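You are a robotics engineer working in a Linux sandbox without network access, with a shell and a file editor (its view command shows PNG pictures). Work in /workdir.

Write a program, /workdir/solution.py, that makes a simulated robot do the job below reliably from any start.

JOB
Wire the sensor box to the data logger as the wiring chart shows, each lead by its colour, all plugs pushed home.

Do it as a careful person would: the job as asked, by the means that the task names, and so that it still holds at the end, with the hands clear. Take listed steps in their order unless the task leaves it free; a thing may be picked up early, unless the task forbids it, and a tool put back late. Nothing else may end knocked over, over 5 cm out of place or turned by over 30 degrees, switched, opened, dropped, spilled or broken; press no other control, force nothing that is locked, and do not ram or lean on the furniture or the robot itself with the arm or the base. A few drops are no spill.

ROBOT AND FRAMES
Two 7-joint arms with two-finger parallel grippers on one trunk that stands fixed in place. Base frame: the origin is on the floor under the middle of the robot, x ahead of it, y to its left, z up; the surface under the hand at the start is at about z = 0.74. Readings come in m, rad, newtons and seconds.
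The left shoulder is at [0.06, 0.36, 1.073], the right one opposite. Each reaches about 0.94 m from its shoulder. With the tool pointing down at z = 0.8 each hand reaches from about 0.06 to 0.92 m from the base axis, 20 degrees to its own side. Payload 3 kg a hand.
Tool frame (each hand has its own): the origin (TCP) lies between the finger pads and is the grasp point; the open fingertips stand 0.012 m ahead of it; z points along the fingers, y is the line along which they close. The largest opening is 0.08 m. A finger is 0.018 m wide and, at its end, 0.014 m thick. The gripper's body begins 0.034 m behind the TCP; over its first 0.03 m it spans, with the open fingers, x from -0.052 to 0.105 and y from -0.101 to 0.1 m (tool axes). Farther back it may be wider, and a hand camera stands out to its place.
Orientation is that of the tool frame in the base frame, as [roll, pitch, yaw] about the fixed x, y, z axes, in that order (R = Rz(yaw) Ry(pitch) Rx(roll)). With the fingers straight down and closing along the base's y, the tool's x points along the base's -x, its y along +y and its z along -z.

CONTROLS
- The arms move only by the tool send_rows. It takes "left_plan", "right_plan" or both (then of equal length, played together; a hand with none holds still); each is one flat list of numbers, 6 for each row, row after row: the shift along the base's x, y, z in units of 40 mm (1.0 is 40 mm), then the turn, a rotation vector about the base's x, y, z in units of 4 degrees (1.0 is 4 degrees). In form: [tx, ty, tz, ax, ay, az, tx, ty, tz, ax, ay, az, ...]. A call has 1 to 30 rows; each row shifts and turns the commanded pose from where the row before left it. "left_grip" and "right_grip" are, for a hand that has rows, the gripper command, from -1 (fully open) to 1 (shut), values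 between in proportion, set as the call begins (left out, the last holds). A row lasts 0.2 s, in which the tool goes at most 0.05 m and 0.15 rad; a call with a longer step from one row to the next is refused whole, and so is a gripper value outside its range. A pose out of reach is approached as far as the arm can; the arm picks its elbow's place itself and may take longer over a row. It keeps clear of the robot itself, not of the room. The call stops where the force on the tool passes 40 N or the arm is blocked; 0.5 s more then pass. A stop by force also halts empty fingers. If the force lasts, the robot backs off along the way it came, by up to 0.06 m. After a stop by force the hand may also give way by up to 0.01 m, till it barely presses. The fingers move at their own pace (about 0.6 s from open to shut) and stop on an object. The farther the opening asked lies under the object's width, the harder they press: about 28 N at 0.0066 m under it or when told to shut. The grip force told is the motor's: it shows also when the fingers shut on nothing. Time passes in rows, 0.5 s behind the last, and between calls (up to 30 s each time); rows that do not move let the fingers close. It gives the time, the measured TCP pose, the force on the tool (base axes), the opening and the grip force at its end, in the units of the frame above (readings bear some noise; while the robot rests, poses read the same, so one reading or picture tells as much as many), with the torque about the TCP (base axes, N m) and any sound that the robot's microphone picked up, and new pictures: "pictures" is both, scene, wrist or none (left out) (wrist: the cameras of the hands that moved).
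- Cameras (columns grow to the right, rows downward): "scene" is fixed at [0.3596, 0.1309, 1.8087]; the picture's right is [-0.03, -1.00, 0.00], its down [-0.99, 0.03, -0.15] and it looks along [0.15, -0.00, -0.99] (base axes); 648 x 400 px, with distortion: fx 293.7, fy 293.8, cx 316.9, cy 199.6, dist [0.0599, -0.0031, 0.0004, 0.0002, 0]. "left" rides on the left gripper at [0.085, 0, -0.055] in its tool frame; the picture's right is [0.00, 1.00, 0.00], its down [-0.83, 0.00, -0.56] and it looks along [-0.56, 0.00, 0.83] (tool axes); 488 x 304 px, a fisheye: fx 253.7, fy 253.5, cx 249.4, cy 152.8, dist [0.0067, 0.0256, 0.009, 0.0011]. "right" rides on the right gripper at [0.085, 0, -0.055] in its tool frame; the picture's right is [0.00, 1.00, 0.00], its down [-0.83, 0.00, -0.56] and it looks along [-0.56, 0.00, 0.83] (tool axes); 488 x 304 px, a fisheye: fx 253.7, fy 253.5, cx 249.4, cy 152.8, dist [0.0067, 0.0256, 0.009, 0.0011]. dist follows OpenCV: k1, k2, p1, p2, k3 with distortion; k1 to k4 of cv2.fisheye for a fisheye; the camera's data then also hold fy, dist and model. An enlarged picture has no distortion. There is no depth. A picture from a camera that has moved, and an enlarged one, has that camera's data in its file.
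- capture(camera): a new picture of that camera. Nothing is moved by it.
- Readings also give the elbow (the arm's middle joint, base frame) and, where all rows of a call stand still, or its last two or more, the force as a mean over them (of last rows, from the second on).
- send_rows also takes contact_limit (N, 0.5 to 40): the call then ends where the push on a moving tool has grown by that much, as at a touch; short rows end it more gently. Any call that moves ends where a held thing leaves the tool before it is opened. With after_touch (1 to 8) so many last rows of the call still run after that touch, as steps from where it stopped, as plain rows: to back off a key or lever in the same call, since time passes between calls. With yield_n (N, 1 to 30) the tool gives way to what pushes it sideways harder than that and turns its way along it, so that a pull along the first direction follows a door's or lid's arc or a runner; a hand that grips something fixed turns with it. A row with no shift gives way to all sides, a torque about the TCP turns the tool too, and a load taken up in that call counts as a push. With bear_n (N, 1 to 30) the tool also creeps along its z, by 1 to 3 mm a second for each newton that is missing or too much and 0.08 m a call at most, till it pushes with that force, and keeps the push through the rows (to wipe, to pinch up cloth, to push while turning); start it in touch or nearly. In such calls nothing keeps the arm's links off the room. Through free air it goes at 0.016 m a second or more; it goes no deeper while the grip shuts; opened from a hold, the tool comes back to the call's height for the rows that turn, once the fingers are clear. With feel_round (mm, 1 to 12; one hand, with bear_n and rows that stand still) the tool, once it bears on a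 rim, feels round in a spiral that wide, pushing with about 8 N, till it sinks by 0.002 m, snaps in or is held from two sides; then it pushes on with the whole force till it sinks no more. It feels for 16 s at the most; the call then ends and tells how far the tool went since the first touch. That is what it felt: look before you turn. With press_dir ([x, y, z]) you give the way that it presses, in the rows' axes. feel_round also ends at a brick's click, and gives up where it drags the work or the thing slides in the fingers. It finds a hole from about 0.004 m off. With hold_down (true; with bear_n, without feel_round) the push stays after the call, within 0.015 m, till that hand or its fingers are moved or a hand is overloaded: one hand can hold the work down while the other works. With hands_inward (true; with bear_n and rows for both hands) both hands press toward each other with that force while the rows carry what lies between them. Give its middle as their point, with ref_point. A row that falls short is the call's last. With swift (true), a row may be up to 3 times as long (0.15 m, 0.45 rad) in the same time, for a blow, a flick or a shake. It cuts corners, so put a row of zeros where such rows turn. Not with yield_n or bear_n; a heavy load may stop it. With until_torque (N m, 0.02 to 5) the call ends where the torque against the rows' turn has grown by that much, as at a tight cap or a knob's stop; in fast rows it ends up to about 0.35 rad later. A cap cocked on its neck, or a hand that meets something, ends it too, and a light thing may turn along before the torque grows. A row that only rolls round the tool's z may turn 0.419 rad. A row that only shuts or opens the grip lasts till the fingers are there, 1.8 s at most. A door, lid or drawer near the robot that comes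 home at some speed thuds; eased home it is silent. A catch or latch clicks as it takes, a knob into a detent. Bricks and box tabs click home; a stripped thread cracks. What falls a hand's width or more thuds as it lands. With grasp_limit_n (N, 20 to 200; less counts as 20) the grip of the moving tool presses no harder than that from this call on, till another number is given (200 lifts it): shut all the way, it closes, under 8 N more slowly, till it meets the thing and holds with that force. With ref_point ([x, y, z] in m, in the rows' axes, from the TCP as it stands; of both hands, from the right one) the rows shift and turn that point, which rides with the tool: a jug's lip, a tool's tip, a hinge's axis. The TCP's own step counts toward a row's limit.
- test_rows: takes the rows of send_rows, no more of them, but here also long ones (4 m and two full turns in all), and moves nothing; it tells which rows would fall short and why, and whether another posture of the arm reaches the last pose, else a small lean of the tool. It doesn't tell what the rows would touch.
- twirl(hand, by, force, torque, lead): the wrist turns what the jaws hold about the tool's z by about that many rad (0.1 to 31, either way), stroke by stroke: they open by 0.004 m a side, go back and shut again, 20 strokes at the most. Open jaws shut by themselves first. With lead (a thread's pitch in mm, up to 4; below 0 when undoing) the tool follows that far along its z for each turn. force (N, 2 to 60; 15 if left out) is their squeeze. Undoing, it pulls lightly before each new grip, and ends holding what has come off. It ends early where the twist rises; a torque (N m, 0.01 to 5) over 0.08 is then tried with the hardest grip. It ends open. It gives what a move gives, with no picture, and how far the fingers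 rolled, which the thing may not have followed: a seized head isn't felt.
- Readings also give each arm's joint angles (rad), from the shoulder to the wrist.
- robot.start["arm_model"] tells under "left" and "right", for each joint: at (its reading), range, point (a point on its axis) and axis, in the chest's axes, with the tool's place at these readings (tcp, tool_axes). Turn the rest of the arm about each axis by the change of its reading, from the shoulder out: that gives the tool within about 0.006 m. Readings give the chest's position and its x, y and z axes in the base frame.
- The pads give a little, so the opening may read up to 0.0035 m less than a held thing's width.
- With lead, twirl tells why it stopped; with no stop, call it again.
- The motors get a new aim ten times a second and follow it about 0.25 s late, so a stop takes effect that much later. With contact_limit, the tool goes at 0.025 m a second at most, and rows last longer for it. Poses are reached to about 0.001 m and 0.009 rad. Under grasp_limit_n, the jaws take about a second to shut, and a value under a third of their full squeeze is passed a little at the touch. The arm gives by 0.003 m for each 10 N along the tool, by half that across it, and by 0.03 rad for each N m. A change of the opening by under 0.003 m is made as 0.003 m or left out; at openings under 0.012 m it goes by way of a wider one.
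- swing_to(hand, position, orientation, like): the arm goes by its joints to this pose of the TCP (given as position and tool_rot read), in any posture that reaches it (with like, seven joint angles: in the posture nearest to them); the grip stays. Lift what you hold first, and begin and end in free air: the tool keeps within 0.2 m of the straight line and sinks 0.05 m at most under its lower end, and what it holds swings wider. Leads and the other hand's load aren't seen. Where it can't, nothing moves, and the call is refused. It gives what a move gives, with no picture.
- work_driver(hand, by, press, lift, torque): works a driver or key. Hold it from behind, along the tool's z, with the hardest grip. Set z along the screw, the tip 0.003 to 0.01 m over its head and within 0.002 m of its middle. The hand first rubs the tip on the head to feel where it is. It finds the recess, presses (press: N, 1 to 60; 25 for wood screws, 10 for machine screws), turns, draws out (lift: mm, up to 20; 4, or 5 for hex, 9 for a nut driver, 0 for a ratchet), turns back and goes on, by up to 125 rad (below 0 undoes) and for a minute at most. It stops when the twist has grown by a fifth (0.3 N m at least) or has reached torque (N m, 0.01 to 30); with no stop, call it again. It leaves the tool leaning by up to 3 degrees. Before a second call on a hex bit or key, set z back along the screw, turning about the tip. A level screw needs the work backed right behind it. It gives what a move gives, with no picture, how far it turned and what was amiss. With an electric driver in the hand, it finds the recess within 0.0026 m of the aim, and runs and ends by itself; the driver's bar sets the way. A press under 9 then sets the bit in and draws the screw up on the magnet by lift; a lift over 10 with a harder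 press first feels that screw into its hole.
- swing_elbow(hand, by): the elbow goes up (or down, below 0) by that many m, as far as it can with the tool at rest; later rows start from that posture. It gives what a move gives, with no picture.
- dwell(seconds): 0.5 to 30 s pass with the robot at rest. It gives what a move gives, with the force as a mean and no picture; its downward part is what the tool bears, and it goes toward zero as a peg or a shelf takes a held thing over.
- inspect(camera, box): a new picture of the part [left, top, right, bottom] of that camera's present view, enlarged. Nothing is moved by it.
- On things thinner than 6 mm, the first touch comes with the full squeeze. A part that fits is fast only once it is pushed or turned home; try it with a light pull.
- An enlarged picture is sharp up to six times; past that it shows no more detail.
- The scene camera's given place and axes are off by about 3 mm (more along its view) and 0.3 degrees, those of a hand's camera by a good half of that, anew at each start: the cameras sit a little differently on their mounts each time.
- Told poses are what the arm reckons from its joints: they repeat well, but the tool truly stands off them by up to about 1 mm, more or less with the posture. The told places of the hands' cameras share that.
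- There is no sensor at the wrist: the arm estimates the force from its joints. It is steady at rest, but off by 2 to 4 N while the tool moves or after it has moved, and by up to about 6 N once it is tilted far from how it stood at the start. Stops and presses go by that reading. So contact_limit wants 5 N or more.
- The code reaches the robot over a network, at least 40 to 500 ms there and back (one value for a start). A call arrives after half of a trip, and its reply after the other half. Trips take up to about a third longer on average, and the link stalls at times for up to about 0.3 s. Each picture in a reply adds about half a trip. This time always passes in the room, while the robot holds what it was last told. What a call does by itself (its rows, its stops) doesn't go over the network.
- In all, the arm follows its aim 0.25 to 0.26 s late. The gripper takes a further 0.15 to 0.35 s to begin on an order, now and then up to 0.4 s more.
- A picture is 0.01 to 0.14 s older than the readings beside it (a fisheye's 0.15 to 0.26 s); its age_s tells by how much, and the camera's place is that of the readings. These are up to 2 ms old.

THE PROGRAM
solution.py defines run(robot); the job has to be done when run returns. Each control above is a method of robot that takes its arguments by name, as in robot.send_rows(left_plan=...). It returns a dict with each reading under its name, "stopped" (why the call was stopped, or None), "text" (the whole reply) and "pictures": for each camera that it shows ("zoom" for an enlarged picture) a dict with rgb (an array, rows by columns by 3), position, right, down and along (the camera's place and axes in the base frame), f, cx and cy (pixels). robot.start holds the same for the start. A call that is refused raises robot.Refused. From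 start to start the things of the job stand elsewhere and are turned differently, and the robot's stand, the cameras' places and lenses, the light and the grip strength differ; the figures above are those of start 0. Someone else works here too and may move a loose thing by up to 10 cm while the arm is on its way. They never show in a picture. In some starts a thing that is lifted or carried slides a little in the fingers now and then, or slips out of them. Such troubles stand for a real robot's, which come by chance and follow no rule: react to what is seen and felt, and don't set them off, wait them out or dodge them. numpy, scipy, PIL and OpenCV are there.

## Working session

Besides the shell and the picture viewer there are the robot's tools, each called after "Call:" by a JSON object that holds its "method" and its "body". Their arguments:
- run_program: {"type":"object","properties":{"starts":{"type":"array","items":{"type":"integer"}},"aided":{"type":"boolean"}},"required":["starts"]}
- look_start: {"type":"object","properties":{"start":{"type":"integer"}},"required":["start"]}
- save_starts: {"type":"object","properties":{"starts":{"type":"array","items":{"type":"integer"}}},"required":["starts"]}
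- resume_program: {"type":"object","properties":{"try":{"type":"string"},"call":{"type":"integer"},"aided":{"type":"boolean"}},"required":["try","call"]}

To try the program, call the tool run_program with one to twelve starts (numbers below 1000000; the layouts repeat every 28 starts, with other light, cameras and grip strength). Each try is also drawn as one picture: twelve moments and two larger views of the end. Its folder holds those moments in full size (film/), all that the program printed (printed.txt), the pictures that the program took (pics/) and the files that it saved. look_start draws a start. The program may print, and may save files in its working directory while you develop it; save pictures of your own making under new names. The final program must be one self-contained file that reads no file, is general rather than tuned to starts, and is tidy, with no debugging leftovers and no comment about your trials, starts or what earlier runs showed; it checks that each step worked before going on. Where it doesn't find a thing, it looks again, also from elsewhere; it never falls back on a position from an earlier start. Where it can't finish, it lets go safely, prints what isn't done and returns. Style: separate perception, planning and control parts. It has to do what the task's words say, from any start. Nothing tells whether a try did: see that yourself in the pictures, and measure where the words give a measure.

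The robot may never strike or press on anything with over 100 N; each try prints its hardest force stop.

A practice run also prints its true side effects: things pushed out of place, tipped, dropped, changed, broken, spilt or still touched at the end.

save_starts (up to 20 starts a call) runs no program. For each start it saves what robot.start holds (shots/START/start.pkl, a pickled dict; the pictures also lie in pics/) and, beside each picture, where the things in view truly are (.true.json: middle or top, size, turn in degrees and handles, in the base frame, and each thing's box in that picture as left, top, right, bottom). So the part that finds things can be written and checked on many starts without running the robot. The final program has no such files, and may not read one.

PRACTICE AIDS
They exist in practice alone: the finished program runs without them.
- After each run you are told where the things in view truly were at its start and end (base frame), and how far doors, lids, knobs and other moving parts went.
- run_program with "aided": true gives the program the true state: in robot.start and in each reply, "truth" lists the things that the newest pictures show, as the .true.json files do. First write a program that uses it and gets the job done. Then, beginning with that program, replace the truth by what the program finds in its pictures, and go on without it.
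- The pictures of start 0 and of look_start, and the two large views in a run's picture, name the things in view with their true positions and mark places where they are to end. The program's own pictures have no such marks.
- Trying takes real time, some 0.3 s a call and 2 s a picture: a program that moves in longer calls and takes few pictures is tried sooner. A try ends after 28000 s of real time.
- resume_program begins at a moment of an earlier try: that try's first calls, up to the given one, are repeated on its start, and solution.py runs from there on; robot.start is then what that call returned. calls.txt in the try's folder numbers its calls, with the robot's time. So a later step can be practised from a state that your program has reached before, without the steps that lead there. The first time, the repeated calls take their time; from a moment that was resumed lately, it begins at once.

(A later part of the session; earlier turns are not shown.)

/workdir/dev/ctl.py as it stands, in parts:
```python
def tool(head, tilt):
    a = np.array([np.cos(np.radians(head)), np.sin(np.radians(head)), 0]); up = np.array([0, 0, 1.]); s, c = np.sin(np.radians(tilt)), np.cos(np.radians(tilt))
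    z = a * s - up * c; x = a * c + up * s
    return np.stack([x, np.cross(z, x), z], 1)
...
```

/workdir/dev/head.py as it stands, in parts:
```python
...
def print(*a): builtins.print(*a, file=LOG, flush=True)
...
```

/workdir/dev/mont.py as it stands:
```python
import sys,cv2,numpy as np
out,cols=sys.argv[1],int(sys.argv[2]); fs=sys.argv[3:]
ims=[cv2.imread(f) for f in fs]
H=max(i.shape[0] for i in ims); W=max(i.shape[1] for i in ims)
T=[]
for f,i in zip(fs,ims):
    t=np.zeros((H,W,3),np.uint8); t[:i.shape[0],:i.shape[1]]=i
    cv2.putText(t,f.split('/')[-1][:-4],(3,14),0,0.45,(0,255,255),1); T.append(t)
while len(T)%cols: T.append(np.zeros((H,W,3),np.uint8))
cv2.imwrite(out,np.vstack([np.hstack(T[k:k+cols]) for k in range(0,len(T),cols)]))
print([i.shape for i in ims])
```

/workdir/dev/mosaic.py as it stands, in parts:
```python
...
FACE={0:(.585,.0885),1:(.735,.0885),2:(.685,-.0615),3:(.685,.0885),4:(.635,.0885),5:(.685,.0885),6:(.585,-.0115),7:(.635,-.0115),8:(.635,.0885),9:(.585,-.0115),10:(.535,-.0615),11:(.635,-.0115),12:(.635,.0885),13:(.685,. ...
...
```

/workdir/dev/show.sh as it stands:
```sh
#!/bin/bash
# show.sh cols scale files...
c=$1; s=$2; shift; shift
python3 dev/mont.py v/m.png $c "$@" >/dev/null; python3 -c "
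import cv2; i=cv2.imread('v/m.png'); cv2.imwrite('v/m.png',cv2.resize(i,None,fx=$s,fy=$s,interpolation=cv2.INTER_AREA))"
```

```bash
cd /workdir; python3 dev/mosaic.py; ls v | head -50; python3 - <<'E'
import pickle
s=pickle.load(open('shots/0/start.pkl','rb'))
print(s.keys())
import json
print(json.dumps(s['arm_model'],default=str))
print(s['text'][:3000])
print({k:(v.keys()) for k,v in s['pictures'].items()})
E
cat shots/0/pics/*left*.true.json | head -c 2500
```

```text
m.png
mos0.png
mos8.png
ortho.png
sheet0.png
sheet12.png
sheet18.png
sheet24.png
sheet6.png
dict_keys(['stopped', 'text', 'clock', 'left_position', 'left_tool_rot', 'left_ft_force', 'left_wrist_torque', 'left_gripper_width', 'left_grasp_force', 'left_joint angles', 'left_elbow', 'right_position', 'right_tool_rot', 'right_ft_force', 'right_wrist_torque', 'right_gripper_width', 'right_grasp_force', 'right_joint angles', 'right_elbow', 'chest position', 'chest axes', 'pictures', 'arm_model'])
{"left": {"at": [-0.06056, -0.08255, 0.02025, 2.26072, 0.00227, 0.96255, -0.04136], "range": [[-2.86234, 2.86234], [-1.72788, 1.72788], [-2.86234, 2.86234], [0.10472, 3.03687], [-2.86234, 2.86234], [-0.57596, 3.12414], [-3.64774, 2.07694]], "point": [[0.06, 0.36, 0.0], [0.06, 0.36, 0.0], [0.034, 0.3584, 0.3149], [0.1161, 0.3617, 0.3217], [0.4782, 0.3767, 0.1703], [0.4782, 0.3767, 0.1703], [0.5663, 0.3803, 0.0634]], "axis": [[0.0, 0.0, -1.0], [-0.0606, 0.9982, 0.0], [0.0823, 0.005, -0.9966], [-0.0405, 0.9992, 0.0017], [-0.8205, -0.0342, 0.5707], [-0.0418, 0.9991, -0.0002], [-0.001, 0.0002, 1.0]], "slides": [false, false, false, false, false, false, false], "tcp": [0.5664, 0.3803, -0.0366], "tool_axes": [[-1.0, -0.0005, -0.001], [-0.0005, 1.0, -0.0002], [0.001, -0.0002, -1.0]]}, "right": {"at": [0.26564, 0.21886, 0.07016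, 1.78128, -0.01641, 1.14284, 0.34034], "range": [[-2.86234, 2.86234], [-1.72788, 1.72788], [-2.86234, 2.86234], [0.10472, 3.03687], [-2.86234, 2.86234], [-0.57596, 3.12414], [-3.64774, 2.07694]], "point": [[0.06, -0.36, 0.0], [0.06, -0.36, 0.0], [0.1262, -0.342, 0.3085], [0.2022, -0.3153, 0.2906], [0.5641, -0.1883, 0.2059], [0.5641, -0.1883, 0.2059], [0.6469, -0.1588, 0.0989]], "axis": [[0.0, 0.0, 1.0], [-0.2626, 0.9649, 0.0], [0.2096, 0.057, 0.9761], [-0.328, 0.9446, 0.0152], [0.857, 0.3043, -0.4158], [-0.3345, 0.9424, 0.0003], [-0.001, 0.0, -1.0]], "slides": [false, false, false, false, false, false, false], "tcp": [0.6468, -0.1588, -0.0011], "tool_axes": [[-1.0, -0.0007, 0.001], [-0.0007, 1.0, 0.0], [-0.001, 0.0, -1.0]]}}
clock: 0.0
left_position: [0.5663, 0.3803, 1.0363]
left_tool_rot: [3.141, 0.002, -3.14]
left_ft_force: [0.0, 0.0, 0.0]
left_wrist_torque: [0.0, 0.0, 0.0]
left_gripper_width: 0.0802
left_grasp_force: 0.0
left_joint angles: [-0.061, -0.082, 0.021, 2.26, 0.002, 0.962, -0.042]
left_elbow: [0.116, 0.362, 1.3949]
right_position: [0.6467, -0.1586, 1.0718]
right_tool_rot: [-3.141, -0.002, -3.14]
right_ft_force: [0.0, 0.0, 0.0]
right_wrist_torque: [0.0, 0.0, 0.0]
right_gripper_width: 0.0802
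right_grasp_force: 0.1
right_joint angles: [0.265, 0.218, 0.07, 1.782, -0.016, 1.143, 0.34]
right_elbow: [0.2022, -0.3151, 1.3639]
chest position: [-0.0001, 0.0, 1.0731]
chest axes: [[1.0, 0.0004, 0.0], [-0.0004, 1.0, 0.0], [0.0, 0.0, 1.0]]
{'scene': dict_keys(['position', 'right', 'down', 'along', 'f', 'cx', 'cy', 'fy', 'dist', 'model', 'age_s', 'rgb']), 'right': dict_keys(['position', 'right', 'down', 'along', 'f', 'cx', 'cy', 'fy', 'dist', 'model', 'age_s', 'rgb']), 'left': dict_keys(['position', 'right', 'down', 'along', 'f', 'cx', 'cy', 'fy', 'dist', 'model', 'age_s', 'rgb'])}
{"time_s": 0.0, "things": [{"name": "red lead", "centre": [0.472, 0.093, 0.743], "corners": [[0.462, 0.32, 0.747], [0.481, -0.134, 0.747], [0.481, -0.134, 0.747], [0.462, 0.32, 0.747]], "top_z": 0.747, "box": [-26, -17, 200, 55]}, {"name": "red plug", "centre": [0.461, 0.352, 0.747], "size": [0.014, 0.014, 0.067], "yaw": -91.0, "tilt": 90, "foot_top_z": [0.74, 0.754], "box": [199, -19, 253, -6]}, {"name": "red plug", "centre": [0.483, -0.165, 0.747], "size": [0.014, 0.014, 0.067], "yaw": -84.0, "tilt": 90, "foot_top_z": [0.74, 0.754], "box": [-43, 45, -22, 60]}, {"name": "yellow lead", "centre": [0.333, 0.119, 0.743], "corners": [[0.328, 0.346, 0.747], [0.337, -0.108, 0.747], [0.337, -0.108, 0.747], [0.328, 0.346, 0.747]], "top_z": 0.747, "box": [-29, -122, 219, -30]}, {"name": "yellow plug", "centre": [0.328, 0.377, 0.747], "size": [0.014, 0.014, 0.067], "yaw": -90.0, "tilt": 90, "foot_top_z": [0.74, 0.754], "box": [217, -122, 275, -107]}, {"name": "yellow plug", "centre": [0.338, -0.14, 0.747], "size": [0.014, 0.014, 0.067], "yaw": -85.0, "tilt": 90, "foot_top_z": [0.74, 0.754]}, {"name": "white lead", "centre": [0.423, 0.089, 0.743], "corners": [[0.421, 0.316, 0.747], [0.425, -0.138, 0.747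], [0.425, -0.138, 0.747], [0.421, 0.316, 0.747]], "top_z": 0.747, "box": [-38, -52, 196, 28]}, {"name": "white plug", "centre": [0.421, 0.347, 0.747], "size": [0.014, 0.014, 0.067], "yaw": -70.0, "tilt": 90, "foot_top_z": [0.74, 0.754], "box": [194, -50, 249, -36]}, {"name": "white plug", "centre": [0.425, -0.17, 0.747], "size": [0.014, 0.014, 0.067], "yaw": -86.0, "tilt": 90, "foot_top_z": [0.74, 0.754], "box": [-46, 15, -32, 30]}, {"name": "green lead", "centre": [0.521, 0.035, 0.743], "corners": [[0.511, 0.262, 0.747], [0.53, -0.192, 0.747], [0.53, -0.192, 0.747], [0.511, 0.262, 0.747]], "top_z": 0.747, "box": [-32, 22, 160, 80]}, {"name": "green plug", "centre": [0.51, 0.293, 0.747], "size": [0.014, 0.014, 0.067], "yaw": -74.0, "tilt": 90, "foot_top_z": [0.74, 0.754], "box": [159, 19, 209, 34]}, {"name": "green plug", "centre": [0.532, -0.224, 0.747], "size": [0.014, 0.014, 0.067], "yaw": -80.0, "tilt": 90, "foot_top_z": [0.74, 0.754], "box": [-47, 73, -29, 86]}, {"name": "blue lead", "centre": [0.37, 0.075, 0.743], "corners": [[0.366, 0.302, 0.747], [0.373, -0.152, 0.747], [0.373, -0.152, 0.747], [0.366, 0.302, 0.747]], "top_z": 0.747, "box": [-37, -91, 185, -3]}, {"name": "blue plug", "centre": [0.366, 0.333, 0.747], "size": [0.014, 0.014, 0.067], "yaw": -82.0, 
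```

View /workdir/v/mos0.png

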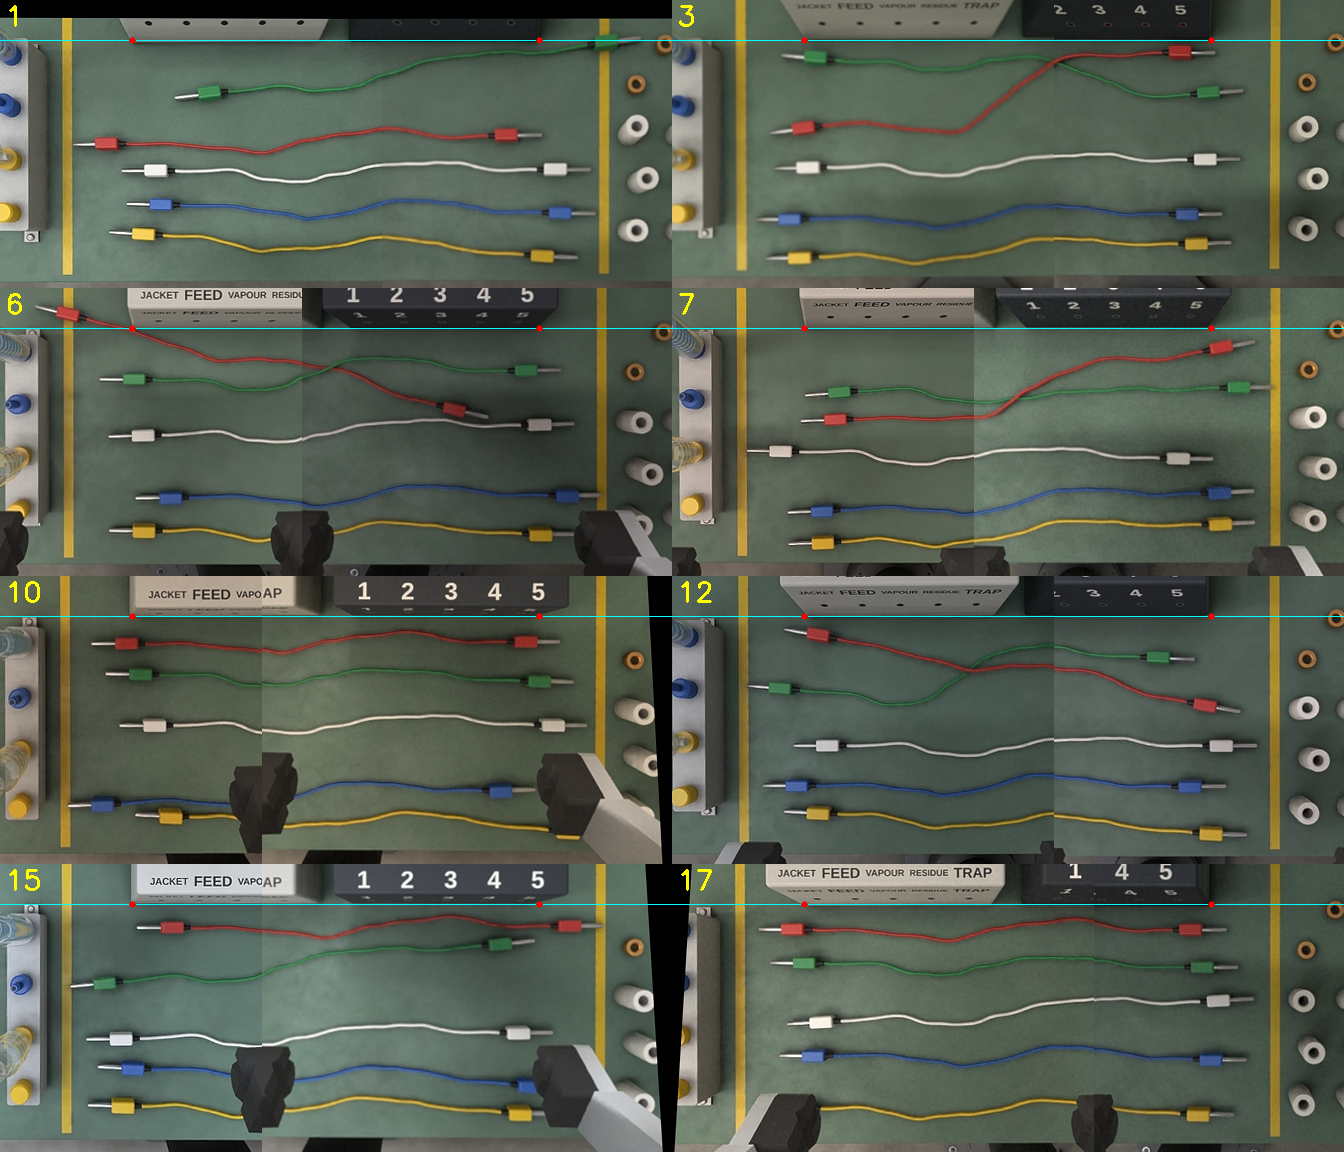

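View /workdir/v/mos8.png

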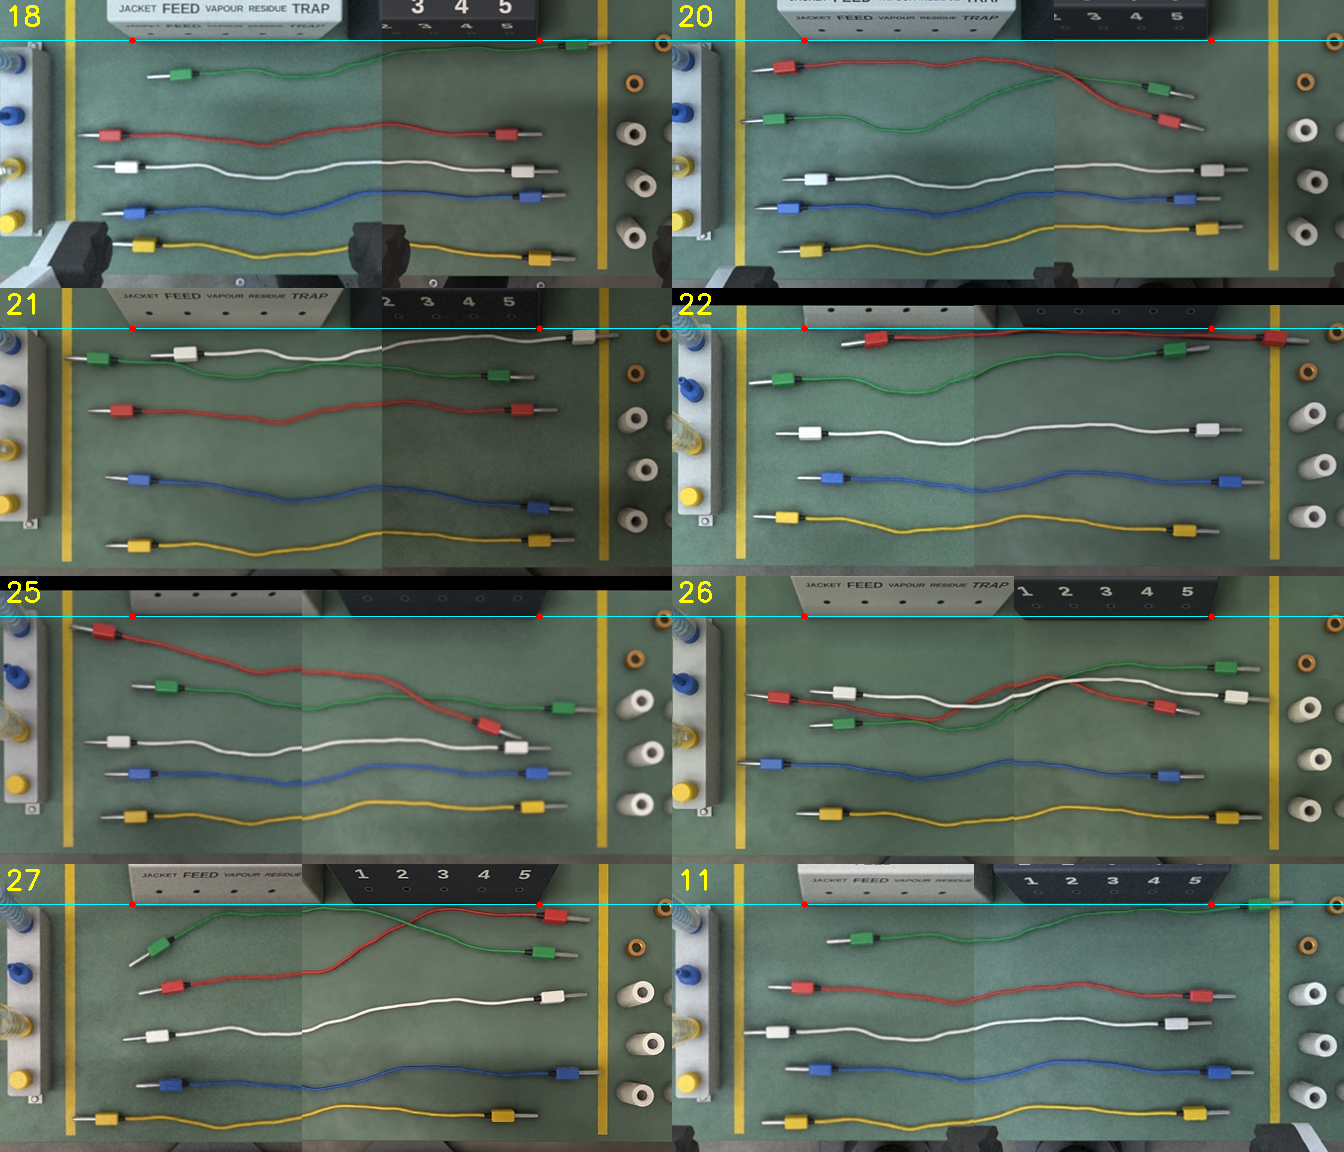

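```bash
cd /workdir; python3 - <<'E'
import sys,glob,json; sys.path.insert(0,'dev')
from mosaic import FACE
import numpy as np
seen={}
for i in range(28):
    fx,cy=FACE[i]; P={}
    for f in glob.glob(f'shots/{i}/pics/*.true.json'):
        for t in json.load(open(f))['things']:
            c=t.get('centre') or t.get('top')
            if 'plug' in t['name']: P[(t['name'][0],c[1]>cy)]=(round(1e3*(fx-c[0])),round(1e3*(c[1]-cy)))
            elif 'lead' not in t['name']: seen.setdefault(t['name'],[]).append((i,round(fx-c[0],3),round(c[1]-cy,3),c[2],t.get('size'),t.get('foot_top_z')))
    print(i,fx,cy,'L',' '.join(f'{k}{P.get((k,True))}' for k in 'grwby').replace(', ',','),'R',' '.join(f'{k}{P.get((k,False))}' for k in 'grwby').replace(', ',','))
for k,v in seen.items(): print(k,len(v),v[:2])
E
cat runs/011_start17/calls.txt | tail -5; ls runs/011_start17 runs/004_start0 runs/005_start0 | head -80
```

```text
0 0.585 0.0885 L g(75,204) r(124,263) w(164,258) b(219,245) y(257,288) R g(53,-312) r(102,-254) w(160,-258) b(211,-272) y(247,-228)
1 0.735 0.0885 L g(68,168) r(128,294) w(161,234) b(203,228) y(239,249) R g(2,-346) r(118,-224) w(161,-284) b(214,-290) y(268,-267)
2 0.685 -0.0615 L g(68,269) r(118,294) w(158,266) b(190,282) y(235,242) R g(66,-248) r(126,-223) w(158,-250) b(205,-236) y(248,-276)
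3 0.685 0.0885 L g(25,250) r(114,264) w(162,259) b(225,282) y(273,270) R g(68,-260) r(18,-226) w(152,-258) b(220,-234) y(257,-246)
4 0.635 0.0885 L g(69,168) r(114,228) w(154,242) b(214,284) y(273,271) R g(-1,-344) r(115,-290) w(158,-275) b(214,-232) y(264,-246)
5 0.685 0.0885 L g(70,270) r(128,222) w(162,246) b(194,230) y(245,254) R g(77,-246) r(115,-294) w(171,-271) b(208,-286) y(242,-263)
6 0.585 -0.0115 L g(65,264) r(-18,344) w(135,252) b(212,218) y(253,252) R g(53,-248) r(103,-158) w(120,-264) b(209,-298) y(257,-266)
7 0.635 -0.0115 L g(83,222) r(117,228) w(155,296) b(231,245) y(271,244) R g(77,-296) r(26,-273) w(166,-222) b(208,-272) y(247,-272)
8 0.635 0.0885 L g(72,290) r(115,277) w(158,222) b(202,226) y(241,238) R g(50,-228) r(103,-240) w(136,-294) b(217,-290) y(257,-279)
9 0.585 -0.0115 L g(56,222) r(109,248) w(154,286) b(186,274) y(251,248) R g(85,-294) r(126,-268) w(158,-231) b(200,-244) y(261,-270)
10 0.535 -0.0615 L g(72,252) r(34,270) w(135,236) b(233,300) y(247,216) R g(82,-264) r(32,-246) w(136,-282) b(218,-218) y(269,-300)
11 0.635 -0.0115 L g(46,194) r(106,266) w(161,296) b(207,245) y(273,274) R g(3,-322) r(117,-250) w(151,-220) b(211,-272) y(262,-242)
12 0.635 0.0885 L g(90,296) r(23,250) w(161,239) b(211,276) y(244,251) R g(53,-202) r(113,-260) w(161,-278) b(210,-240) y(268,-266)
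13 0.685 0.0385 L g(94,162) r(121,300) w(152,294) b(219,220) y(268,266) R g(14,-350) r(120,-218) w(155,-224) b(219,-296) y(262,-252)
14 0.635 -0.0115 L g(60,266) r(120,298) w(172,258) b(203,266) y(234,308) R g(65,-250) r(105,-220) w(141,-258) b(203,-250) y(244,-210)
15 0.535 -0.0615 L g(100,298) r(31,216) w(168,278) b(204,264) y(251,276) R g(50,-216) r(28,-302) w(162,-238) b(228,-252) y(263,-240)
16 0.535 0.0385 L g(49,274) r(106,294) w(152,286) b(211,284) y(251,262) R g(26,-242) r(115,-224) w(165,-230) b(221,-234) y(275,-254)
17 0.585 0.1385 L g(72,262) r(30,275) w(145,240) b(186,250) y(251,266) R g(76,-256) r(30,-242) w(117,-276) b(191,-266) y(259,-250)
18 0.585 0.0885 L g(45,204) r(120,292) w(159,271) b(218,261) y(257,251) R g(6,-312) r(118,-226) w(164,-246) b(195,-256) y(273,-266)
19 0.635 0.0885 L g(32,251) r(99,242) w(163,263) b(200,294) y(250,216) R g(72,-265) r(112,-275) w(151,-254) b(199,-222) y(233,-302)
20 0.635 0.0885 L g(99,300) r(35,288) w(172,249) b(208,282) y(260,254) R g(66,-204) r(106,-216) w(163,-268) b(199,-236) y(235,-262)
21 0.685 0.0885 L g(40,304) r(103,274) w(34,197) b(187,254) y(269,254) R g(59,-214) r(100,-242) w(8,-318) b(223,-262) y(263,-263)
22 0.735 -0.0115 L g(68,293) r(18,178) w(133,258) b(188,232) y(237,287) R g(27,-218) r(14,-341) w(127,-258) b(193,-286) y(254,-229)
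23 0.685 0.1385 L g(30,232) r(106,222) w(172,258) b(211,282) y(263,280) R g(39,-284) r(116,-294) w(156,-260) b(215,-236) y(267,-237)
24 0.685 -0.0115 L g(35,226) r(125,234) w(158,266) b(211,220) y(254,312) R g(65,-290) r(109,-282) w(158,-250) b(219,-296) y(251,-206)
25 0.735 -0.0115 L g(92,224) r(23,300) w(160,283) b(200,256) y(252,262) R g(117,-294) r(143,-200) w(165,-234) b(197,-260) y(238,-256)
26 0.685 0.0385 L g(135,216) r(101,296) w(96,216) b(183,306) y(245,232) R g(62,-282) r(112,-208) w(99,-296) b(196,-212) y(248,-284)
27 0.685 -0.0115 L g(59,232) r(105,216) w(165,237) b(225,220) y(267,300) R g(63,-268) r(18,-282) w(116,-278) b(212,-298) y(265,-218)
coil condenser 36 [(0, 0.035, 0.384, 0.819, [0.032, 0.039, 0.126], [0.756, 0.882]), (0, 0.035, 0.384, 0.819, [0.032, 0.039, 0.126], [0.756, 0.882])]
long roller 24 [(2, 0.236, -0.365, 0.758, [0.026, 0.026, 0.036], [0.74, 0.776]), (2, 0.236, -0.365, 0.758, [0.026, 0.026, 0.036], [0.74, 0.776])]
dropping funnel 21 [(5, 0.155, 0.38, 0.808, [0.034, 0.034, 0.129], [0.744, 0.873]), (5, 0.155, 0.38, 0.808, [0.034, 0.034, 0.129], [0.744, 0.873])]
thrust ring 3 [(8, 0.055, -0.373, 0.744, [0.022, 0.022, 0.009], [0.74, 0.749]), (8, 0.055, -0.373, 0.744, [0.022, 0.022, 0.009], [0.74, 0.749])]
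31 40.9 s send_rows
32 42.2 s send_rows
33 43.8 s send_rows
34 45.9 s send_rows
35 46.0 s inspect
runs/004_start0:
a_left.pkl
a_left.png
a_right.pkl
a_right.png
az_left.pkl
az_left.png
az_right.pkl
az_right.png
b_left.pkl
b_left.png
b_right.pkl
b_right.png
bz_left.pkl
bz_left.png
bz_right.pkl
bz_right.png
c_left.pkl
c_left.png
c_right.pkl
c_right.png
calls.txt
cz_left.pkl
cz_left.png
cz_right.pkl
cz_right.png
film
film.png
pics
printed.txt
s.pkl
s.png
solution.py
sz.pkl
sz.png

runs/005_start0:
a0.pkl
a0.png
a1.pkl
a1.png
a2.pkl
a2.png
a3.pkl
a3.png
a4.pkl
a4.png
b0.pkl
b0.png
b1.pkl
b1.png
c0.pkl
c0.png
c1.pkl
c1.png
c2.pkl
c2.png
c3.pkl
c3.png
c4.pkl
c4.png
calls.txt
film
film.png
pics
printed.txt
solution.py

runs/011_start17:
calls.txt
film
film.png
left0.pkl
left0.png
left1.pkl
left1.png
left2.pkl
left2.png
log.txt
pics
```

```bash
cd /workdir; dev/show.sh 3 0.9 runs/007_start0/a_left.png runs/007_start1/a_left.png runs/007_start10/a_left.png runs/007_start0/a_right.png runs/007_start1/a_right.png runs/007_start10/a_right.png runs/008_start17/a_left.png runs/008_start17/a_right.png runs/008_start22/a_right.png; cp v/m.png v/m1.png; dev/show.sh 3 0.9 runs/005_start0/a3.png runs/005_start0/b1.png runs/005_start0/c1.png runs/011_start17/left0.png runs/011_start17/left1.png runs/005_start0/c3.png
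```

```text
(no output)
```

View /workdir/v/m1.png

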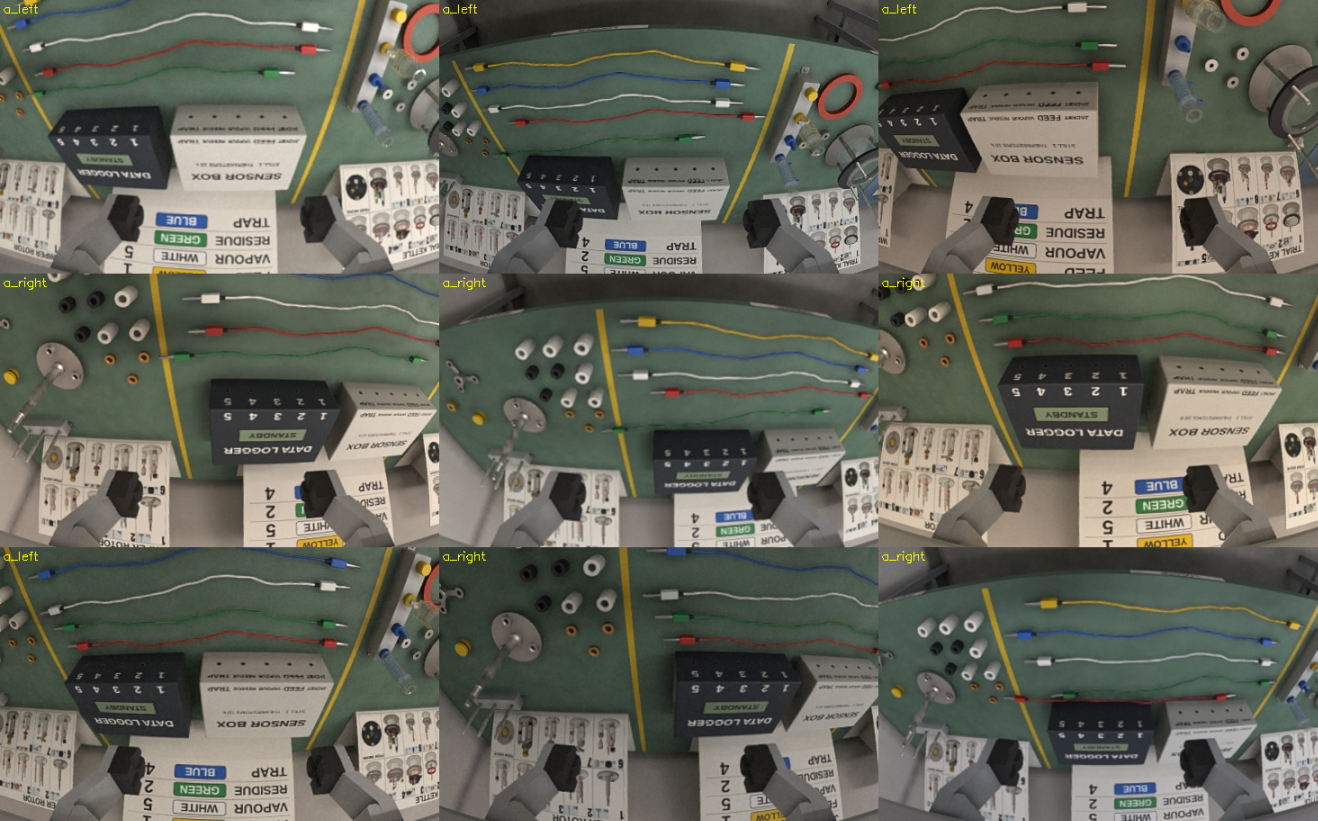

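View /workdir/v/m.png

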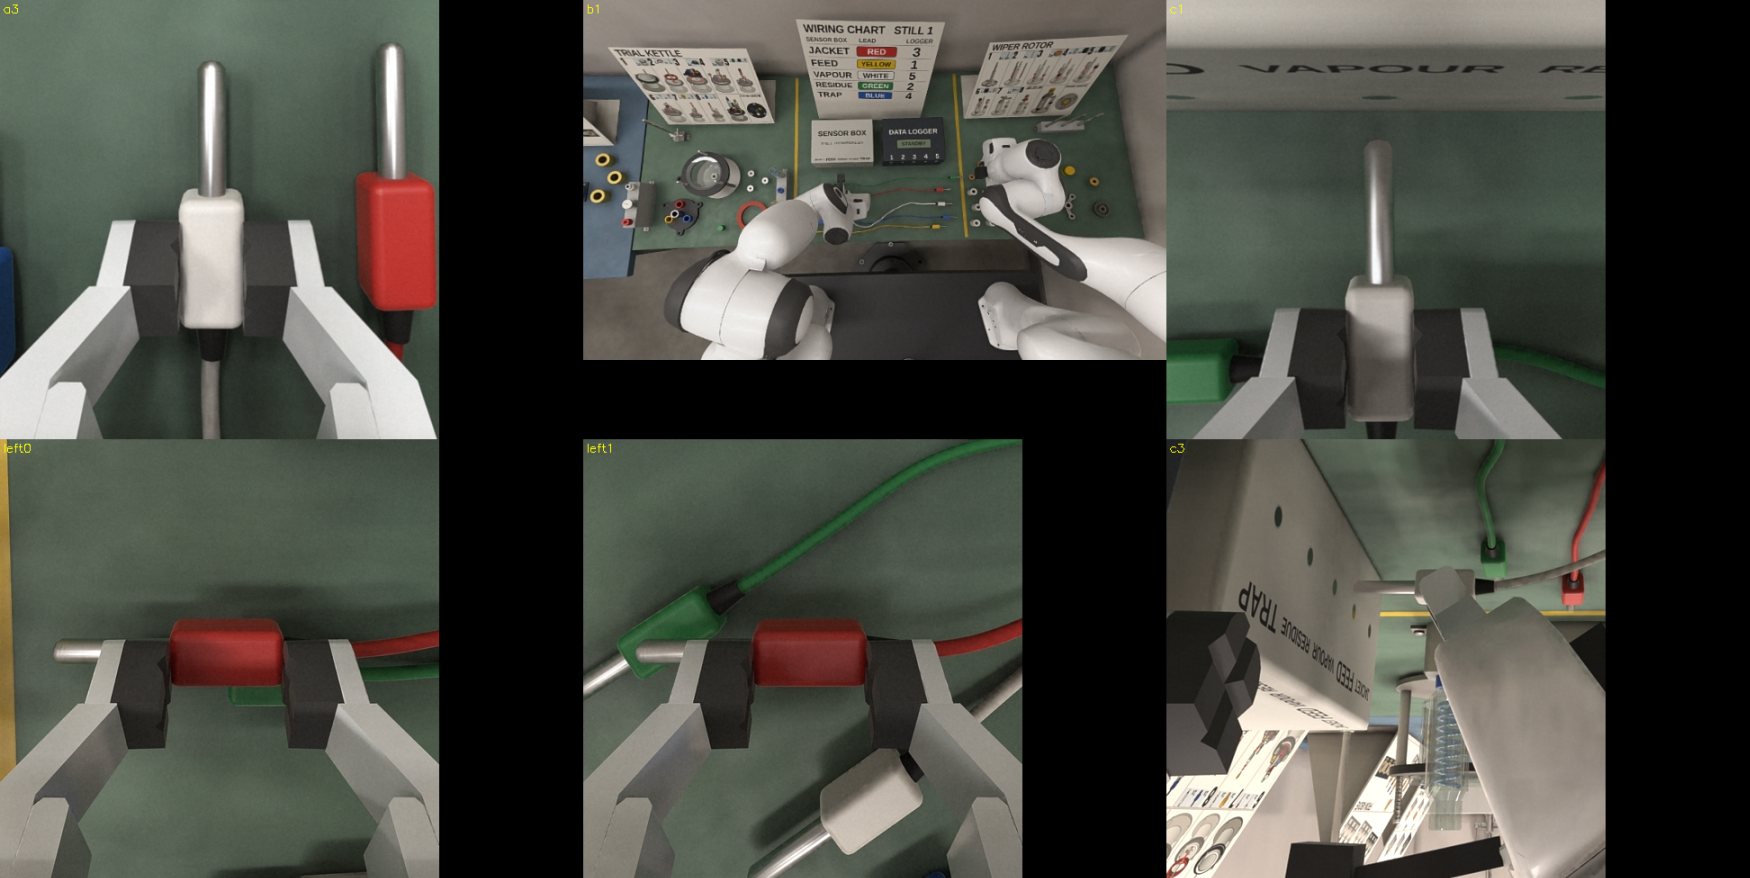

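```bash
cd /workdir; cat > dev/kin.py <<'E'
import numpy as np
from scipy.spatial.transform import Rotation as Rot
class Arm:
    def __init__(s, model, chest_p, chest_axes):
        C = np.array(chest_axes, float).T; o = np.array(chest_p, float)
        s.q0 = np.array(model['at']); s.lim = np.array(model['range'])
        s.pts = o + np.array(model['point']) @ C.T
        s.axes = np.array(model['axis']) @ C.T; s.axes /= np.linalg.norm(s.axes, axis=1, keepdims=True)
        s.tcp = o + C @ np.array(model['tcp'])
        s.R0 = Rot.from_matrix(C @ np.array(model['tool_axes']).T).as_matrix()
    def fk(s, q):
        R = np.eye(3); t = np.zeros(3); P = []; A = []
        for p, a, d in zip(s.pts, s.axes, np.asarray(q) - s.q0):
            P.append(R @ p + t); A.append(R @ a)
            K = np.array([[0, -a[2], a[1]], [a[2], 0, -a[0]], [-a[1], a[0], 0]])
            J = np.eye(3) + np.sin(d) * K + (1 - np.cos(d)) * K @ K
            t = t + R @ (p - J @ p); R = R @ J
        return R @ s.tcp + t, R @ s.R0, np.array(P), np.array(A)
    def ik(s, p, R, q, j3=0.0):
        q = np.array(q, float); q[2] = j3
        for _ in range(200):
            x, Rx, P, A = s.fk(q)
            e = np.r_[p - x, Rot.from_matrix(R @ Rx.T).as_rotvec() * 0.3]
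            if np.linalg.norm(e) < 1e-5: return q
            J = np.vstack([np.cross(A, x - P).T, A.T * 0.3]); J[:, 2] = 0
            d = J.T @ np.linalg.solve(J @ J.T + 1e-5 * np.eye(6), e)
            q += d * min(1, 0.3 / np.abs(d).max())
        return None
E
python3 - <<'E'
import sys,pickle; sys.path.insert(0,'dev')
from kin import *; from ctl import tool
import ctl; ctl.np=np
s=pickle.load(open('shots/0/start.pkl','rb'))
L=Arm(s['arm_model']['left'],s['chest position'],s['chest axes'])
p,r=pickle.load(open('runs/011_start17/left1.pkl','rb'))
x,R,P,A=L.fk(r['left_joint angles']); print(x,r['left_position'],np.degrees(Rot.from_matrix(R@Rot.from_euler('xyz',r['left_tool_rot']).as_matrix().T).as_rotvec()), r['left_joint angles'],P.round(3))
np.set_printoptions(precision=2,suppress=True,linewidth=200)
def back(head,t): return tool(head+180,-t)
print('camera-back, left arm')
for x,y,z in [(0.52,0.0,.79),(0.52,0.36,.79),(0.72,0.04,.79),(0.72,0.36,.79),(0.28,0.16,.757),(0.28,0.36,.757),(0.33,0.42,.757),(0.45,0.25,.757),(0.6,0.3,.757),(0.33,-0.1,.757)]:
  for h in (0,60,90,110,-90):
    q=L.ik(np.array([x,y,z]),back(h,18),[0,0.3,0,2.2,0,0.7,np.radians(h)]); 
    print((x,y),h,q, None if q is None else L.fk(q)[2][4])
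E
grep -h "^go" runs/011_start17/log.txt | cut -c1-230
```

```text
[0.485433   0.36066144 0.77763332] [0.4852, 0.3598, 0.7775] [ 0.06204244 -0.04387859  0.24656952] [-1.147, 0.738, 0.82, 2.361, -2.82, 0.051, -1.459] [[0.06  0.36  1.073]
 [0.06  0.36  1.073]
 [0.147 0.554 1.307]
 [0.219 0.567 1.269]
 [0.447 0.488 0.959]
 [0.447 0.488 0.959]
 [0.44  0.389 0.862]]
camera-back, left arm
(0.52, 0.0) 0 [ 0.62  0.56  0.    2.16 -0.83  0.25  1.41] [0.44 0.09 0.98]
(0.52, 0.0) 60 [ 0.71  0.6   0.    2.   -0.51  0.67  2.18] [0.45 0.02 1.  ]
(0.52, 0.0) 90 [ 0.72  0.64  0.    1.89 -0.32  0.84  2.53] [0.47 0.   1.01]
(0.52, 0.0) 110 [ 0.7   0.67  0.    1.84 -0.19  0.92  2.76] [0.48 0.   1.01]
(0.52, 0.0) -90 [ 0.68  0.56  0.    2.13  0.79  0.35 -1.62] [0.43 0.06 0.99]
(0.52, 0.36) 0 [ 0.    0.39  0.    2.66  0.   -0.22 -0.  ] [0.37 0.36 0.96]
(0.52, 0.36) 60 [-0.05  0.35  0.    2.48 -1.11  0.29  2.07] [0.44 0.38 1.  ]
(0.52, 0.36) 90 [ 0.02  0.36  0.    2.44 -0.76  0.46  2.3 ] [0.45 0.35 1.01]
(0.52, 0.36) 110 [ 0.04  0.38  0.    2.4  -0.56  0.57  2.47] [0.47 0.34 1.01]
(0.52, 0.36) -90 [-0.02  0.36  0.    2.44  0.76  0.46 -2.3 ] [0.45 0.37 1.  ]
(0.72, 0.04) 0 [ 0.45  0.86  0.    1.62 -0.35  0.4   0.76] [0.6  0.1  0.97]
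(0.72, 0.04) 60 [ 0.51  0.95  0.    1.35 -0.41  0.88  1.83] [0.62 0.05 0.99]
(0.72, 0.04) 90 [ 0.51  1.06  0.    1.12 -0.3   1.14  2.23] [0.65 0.03 1.  ]
(0.72, 0.04) 110 [ 0.5   1.14  0.    0.95 -0.21  1.29  2.51] [0.67 0.03 1.01]
(0.72, 0.04) -90 [ 0.41  0.9   0.    1.47  0.46  0.69 -1.5 ] [0.63 0.11 0.99]
(0.72, 0.36) 0 [ 0.    0.69  0.    1.98 -0.    0.16  0.  ] [0.57 0.36 0.96]
(0.72, 0.36) 60 [ 0.02  0.71  0.    1.84 -0.58  0.51  1.57] [0.61 0.35 0.99]
(0.72, 0.36) 90 [ 0.05  0.76  0.    1.71 -0.47  0.75  1.98] [0.64 0.33 1.  ]
(0.72, 0.36) 110 [ 0.06  0.8   0.    1.62 -0.37  0.89  2.24] [0.66 0.33 1.  ]
(0.72, 0.36) -90 [-0.05  0.75  0.    1.71  0.47  0.75 -1.98] [0.64 0.39 1.  ]
(0.28, 0.16) 0 [ 1.07  0.45  0.    2.99  0.57 -0.53  0.54] [0.14 0.21 0.93]
(0.28, 0.16) 60 [ 0.69  0.26  0.    2.8  -1.18  0.34  2.91] [0.27 0.19 0.98]
(0.28, 0.16) 90 [ 0.72  0.26  0.    2.8  -0.69  0.37  2.98] [0.27 0.18 0.98]
(0.28, 0.16) 110 [ 0.73  0.26  0.    2.79 -0.39  0.39  3.04] [0.26 0.18 0.98]
(0.28, 0.16) -90 [ 0.84  0.29  0.    2.75  2.12  0.25 -2.85] [0.25 0.14 0.98]
(0.28, 0.36) 0 [ 0.    0.66  0.    3.19  0.   -1.02  0.  ] [0.13 0.36 0.93]
(0.28, 0.36) 60 [-0.07  0.21  0.    2.93 -2.16  0.31  3.13] [0.29 0.38 0.98]
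(0.28, 0.36) 90 [-0.09  0.2   0.    2.95 -1.69  0.32  3.17] [0.28 0.38 0.98]
(0.28, 0.36) 110 [-0.09  0.2   0.    2.96 -1.37  0.31  3.2 ] [0.28 0.38 0.98]
(0.28, 0.36) -90 [ 0.09  0.2   0.    2.95  1.69  0.32 -3.17] [0.28 0.34 0.98]
(0.33, 0.42) 0 [-0.32  0.51  0.    3.09 -0.14 -0.76 -0.21] [0.18 0.4  0.93]
(0.33, 0.42) 60 [-0.31  0.27  0.    2.79 -2.2   0.26  2.92] [0.32 0.44 0.98]
(0.33, 0.42) 90 [-0.3   0.25  0.    2.83 -1.68  0.3   2.94] [0.31 0.44 0.98]
(0.33, 0.42) 110 [-0.28  0.25  0.    2.84 -1.34  0.32  2.97] [0.31 0.43 0.98]
(0.33, 0.42) -90 [-0.16  0.24  0.    2.84  1.26  0.33 -2.98] [0.32 0.4  0.98]
(0.45, 0.25) 0 [ 0.4   0.47  0.    2.76  0.31 -0.4   0.09] [0.3  0.26 0.93]
(0.45, 0.25) 60 [ 0.23  0.39  0.    2.55 -1.23  0.32  2.48] [0.4  0.28 0.98]
(0.45, 0.25) 90 [ 0.29  0.39  0.    2.53 -0.79  0.43  2.61] [0.41 0.26 0.98]
(0.45, 0.25) 110 [ 0.3   0.4   0.    2.5  -0.54  0.5   2.73] [0.41 0.25 0.98]
(0.45, 0.25) -90 [ 0.32  0.39  0.    2.55  1.25  0.31 -2.47] [0.4  0.25 0.98]
(0.6, 0.3) 0 None None
(0.6, 0.3) 60 [ 0.1   0.58  0.    2.19 -0.89  0.37  1.99] [0.52 0.31 0.96]
(0.6, 0.3) 90 [ 0.15  0.6   0.    2.12 -0.62  0.56  2.27] [0.53 0.29 0.97]
(0.6, 0.3) 110 [ 0.16  0.62  0.    2.07 -0.45  0.67  2.46] [0.55 0.28 0.98]
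(0.6, 0.3) -90 [ 0.09  0.59  0.    2.16  0.73  0.48 -2.15] [0.53 0.32 0.97]
(0.33, -0.1) 0 [ 1.01  0.56  0.    2.23 -0.99  0.32  1.96] [ 0.3  -0.02  0.96]
(0.33, -0.1) 60 [ 1.09  0.6   0.    2.09 -0.44  0.66  2.51] [ 0.29 -0.07  0.98]
(0.33, -0.1) 90 [ 1.07  0.63  0.    2.02 -0.21  0.78  2.82] [ 0.3  -0.08  0.98]
(0.33, -0.1) 110 [ 1.05  0.64  0.    2.   -0.07  0.82  3.03] [ 0.31 -0.09  0.98]
(0.33, -0.1) -90 [ 1.15  0.58  0.    2.24  1.26  0.13 -1.67] [ 0.24 -0.04  0.96]
go left [0.5283 0.4035 0.835 ] err [-0.2  0.1  0.3] [ 0.08 -0.09 -0.07] F [1.5, 0.1, -0.1] w 0.036 0.0 q [-0.67  0.35  0.48  2.34 -2.83  0.05 -0.58] None 10.2 
go left [0.5483 0.4035 0.768 ] err [-0.6 -0.7  0.5] [-0.03 -0.09 -0.02] F [2.2, -0.7, 0.8] w 0.036 0.0 q [-0.8   0.61  0.56  2.26 -2.68  0.21 -0.89] None 11.8 
go left [0.5483 0.4035 0.757 ] err [0.4 0.4 4.7] [-0.08 -0.09  0.07] F [2.7, -0.1, -0.1] w 0.036 0.0 q [-0.84  0.64  0.58  2.26 -2.66  0.23 -0.94] stopped in row 6 (left hand): the force on the tool changed by as much as was asked
go left [0.5487 0.4039 0.7624] err [ 0.   0.1 -0.1] [-0.08 -0.09  0.07] F [2.8, 0.1, -1.4] w 0.036 0.0 q [-0.84  0.64  0.58  2.26 -2.66  0.23 -0.94] None 14.6 
go left [0.5487 0.4039 0.7766] err [ 0.  -0.2 -0.6] [-0.08 -0.09  0.07] F [1.4, 1.2, -1.9] w 0.027 23.8 q [-0.84  0.6   0.59  2.28 -2.64  0.2  -0.94] None 17.0 
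go left [0.5187 0.4039 0.7766] err [ 0.6 -0.1  0.7] [-0.17  0.32 -0.51] F [3.2, 1.3, -2.1] w 0.027 23.9 q [-0.96  0.58  0.67  2.37 -2.67  0.24 -0.96] None 18.5 
go left [0.4737 0.3439 0.7766] err [11.5 15.9  0.9] [ 0.38 -0.58 11.38] F [2.6, 0.7, -0.2] w 0.027 23.5 q [-1.15  0.74  0.82  2.36 -2.82  0.05 -1.46] stopped in row 6 (left hand): the arm was blocked (forearm on something outside)
go left [0.4737 0.3439 0.7636] err [11.7 15.6 14.2] [ 0.6  -0.76 10.82] F [2.7, -0.1, -0.6] w 0.027 24.0 q [-1.14  0.74  0.82  2.36 -2.83  0.04 -1.46] stopped in row 2 (left hand): the arm was blocked (forearm on something outside
go left [0.4737 0.3439 0.8616] err [-0.8 -0.4 -0.7] [-0.18  0.06  0.31] F [2.1, 0.5, -1.6] w 0.036 0.0 q [-1.22  0.52  0.91  2.4  -2.58 -0.22 -1.73] None 25.0 ['the left forearm leant on something, up to 16 N', 'stops so far: 2']
go left [0.4187 0.3439 0.9116] err [0.7 0.7 0.6] [-0.08  0.26 -0.33] F [0.7, 1.1, -2.2] w 0.036 0.0 q [-2.37  0.37  2.09  2.87 -2.04  0.16 -1.49] None 26.9 ['stops so far: 2']
go right [ 0.5283 -0.0925  0.835 ] err [ 0.   0.  -0.1] [-0.17  0.09 -0.22] F [2.0, -1.0, -0.1] w 0.036 0.1 q [ 0.44  0.37  0.01  2.3  -1.7   0.24 -1.04] None 28.6 ['stops so far: 2']
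go right [ 0.5483 -0.0925  0.768 ] err [0.  0.5 0.9] [-0.08  0.03  0.24] F [1.4, -2.2, -1.2] w 0.036 0.1 q [ 0.42  0.58  0.03  2.14 -1.94  0.26 -0.83] None 30.1 ['stops so far: 2']
go right [ 0.5483 -0.0925  0.757 ] err [-0.6 -0.1  3.4] [-0.17  0.09  0.18] F [1.3, -0.6, -0.5] w 0.036 0.4 q [ 0.41  0.6   0.03  2.13 -1.96  0.26 -0.8 ] stopped in row 6 (right hand): the force on the tool changed by as much as w
go right [ 0.5477 -0.0926  0.7627] err [ 0.  -0.3 -0.4] [ 0.51 -0.26 -0.25] F [2.0, -1.3, -1.4] w 0.036 0.2 q [ 0.41  0.6   0.04  2.13 -1.98  0.26 -0.77] None 33.0 ['stops so far: 2']
go right [ 0.5477 -0.0926  0.7754] err [0.  0.8 0.1] [-0.17  0.09  0.18] F [0.5, 0.3, -2.1] w 0.0267 23.7 q [ 0.42  0.56  0.02  2.15 -1.91  0.25 -0.86] None 35.4 ['stops so far: 2']
go right [ 0.5177 -0.0926  0.7754] err [ 0.4 -0.8 -0.1] [-0.17  0.09  0.18] F [1.7, -0.5, -1.0] w 0.0267 24.1 q [ 0.43  0.52  0.04  2.23 -1.97  0.28 -0.76] None 36.9 ['stops so far: 2']
go right [ 0.4727 -0.0326  0.7754] err [0.2 0.6 0.7] [ 0.18  0.06 -0.2 ] F [3.0, -1.4, -0.8] w 0.0267 24.0 q [ 0.13  0.62  0.42  2.12 -2.69  0.1  -0.83] None 39.3 ['stops so far: 2']
go right [ 0.4727 -0.0326  0.7624] err [-0.2 -0.9 -0.3] [0.07 0.03 0.03] F [3.0, -2.2, 3.3] w 0.0267 23.7 q [ 0.06  0.67  0.47  2.13 -2.65  0.14 -0.93] None 40.9 ['stops so far: 2']
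go right [ 0.4727 -0.0326  0.8604] err [ 0.3 -1.3  0.6] [ 0.06  0.18 -0.03] F [2.9, -0.5, -0.8] w 0.0357 0.0 q [ 0.14  0.4   0.37  2.19 -2.4  -0.06 -1.07] None 43.8 ['stops so far: 2']
go right [ 0.4177 -0.0326  0.9104] err [-0.7  1.1 -0.2] [-0.42  0.2  -0.26] F [2.5, -0.5, -0.8] w 0.0357 0.1 q [ 0.54  0.04  0.2   2.55 -1.26  0.4  -1.25] None 45.9 ['stops so far: 2']
```

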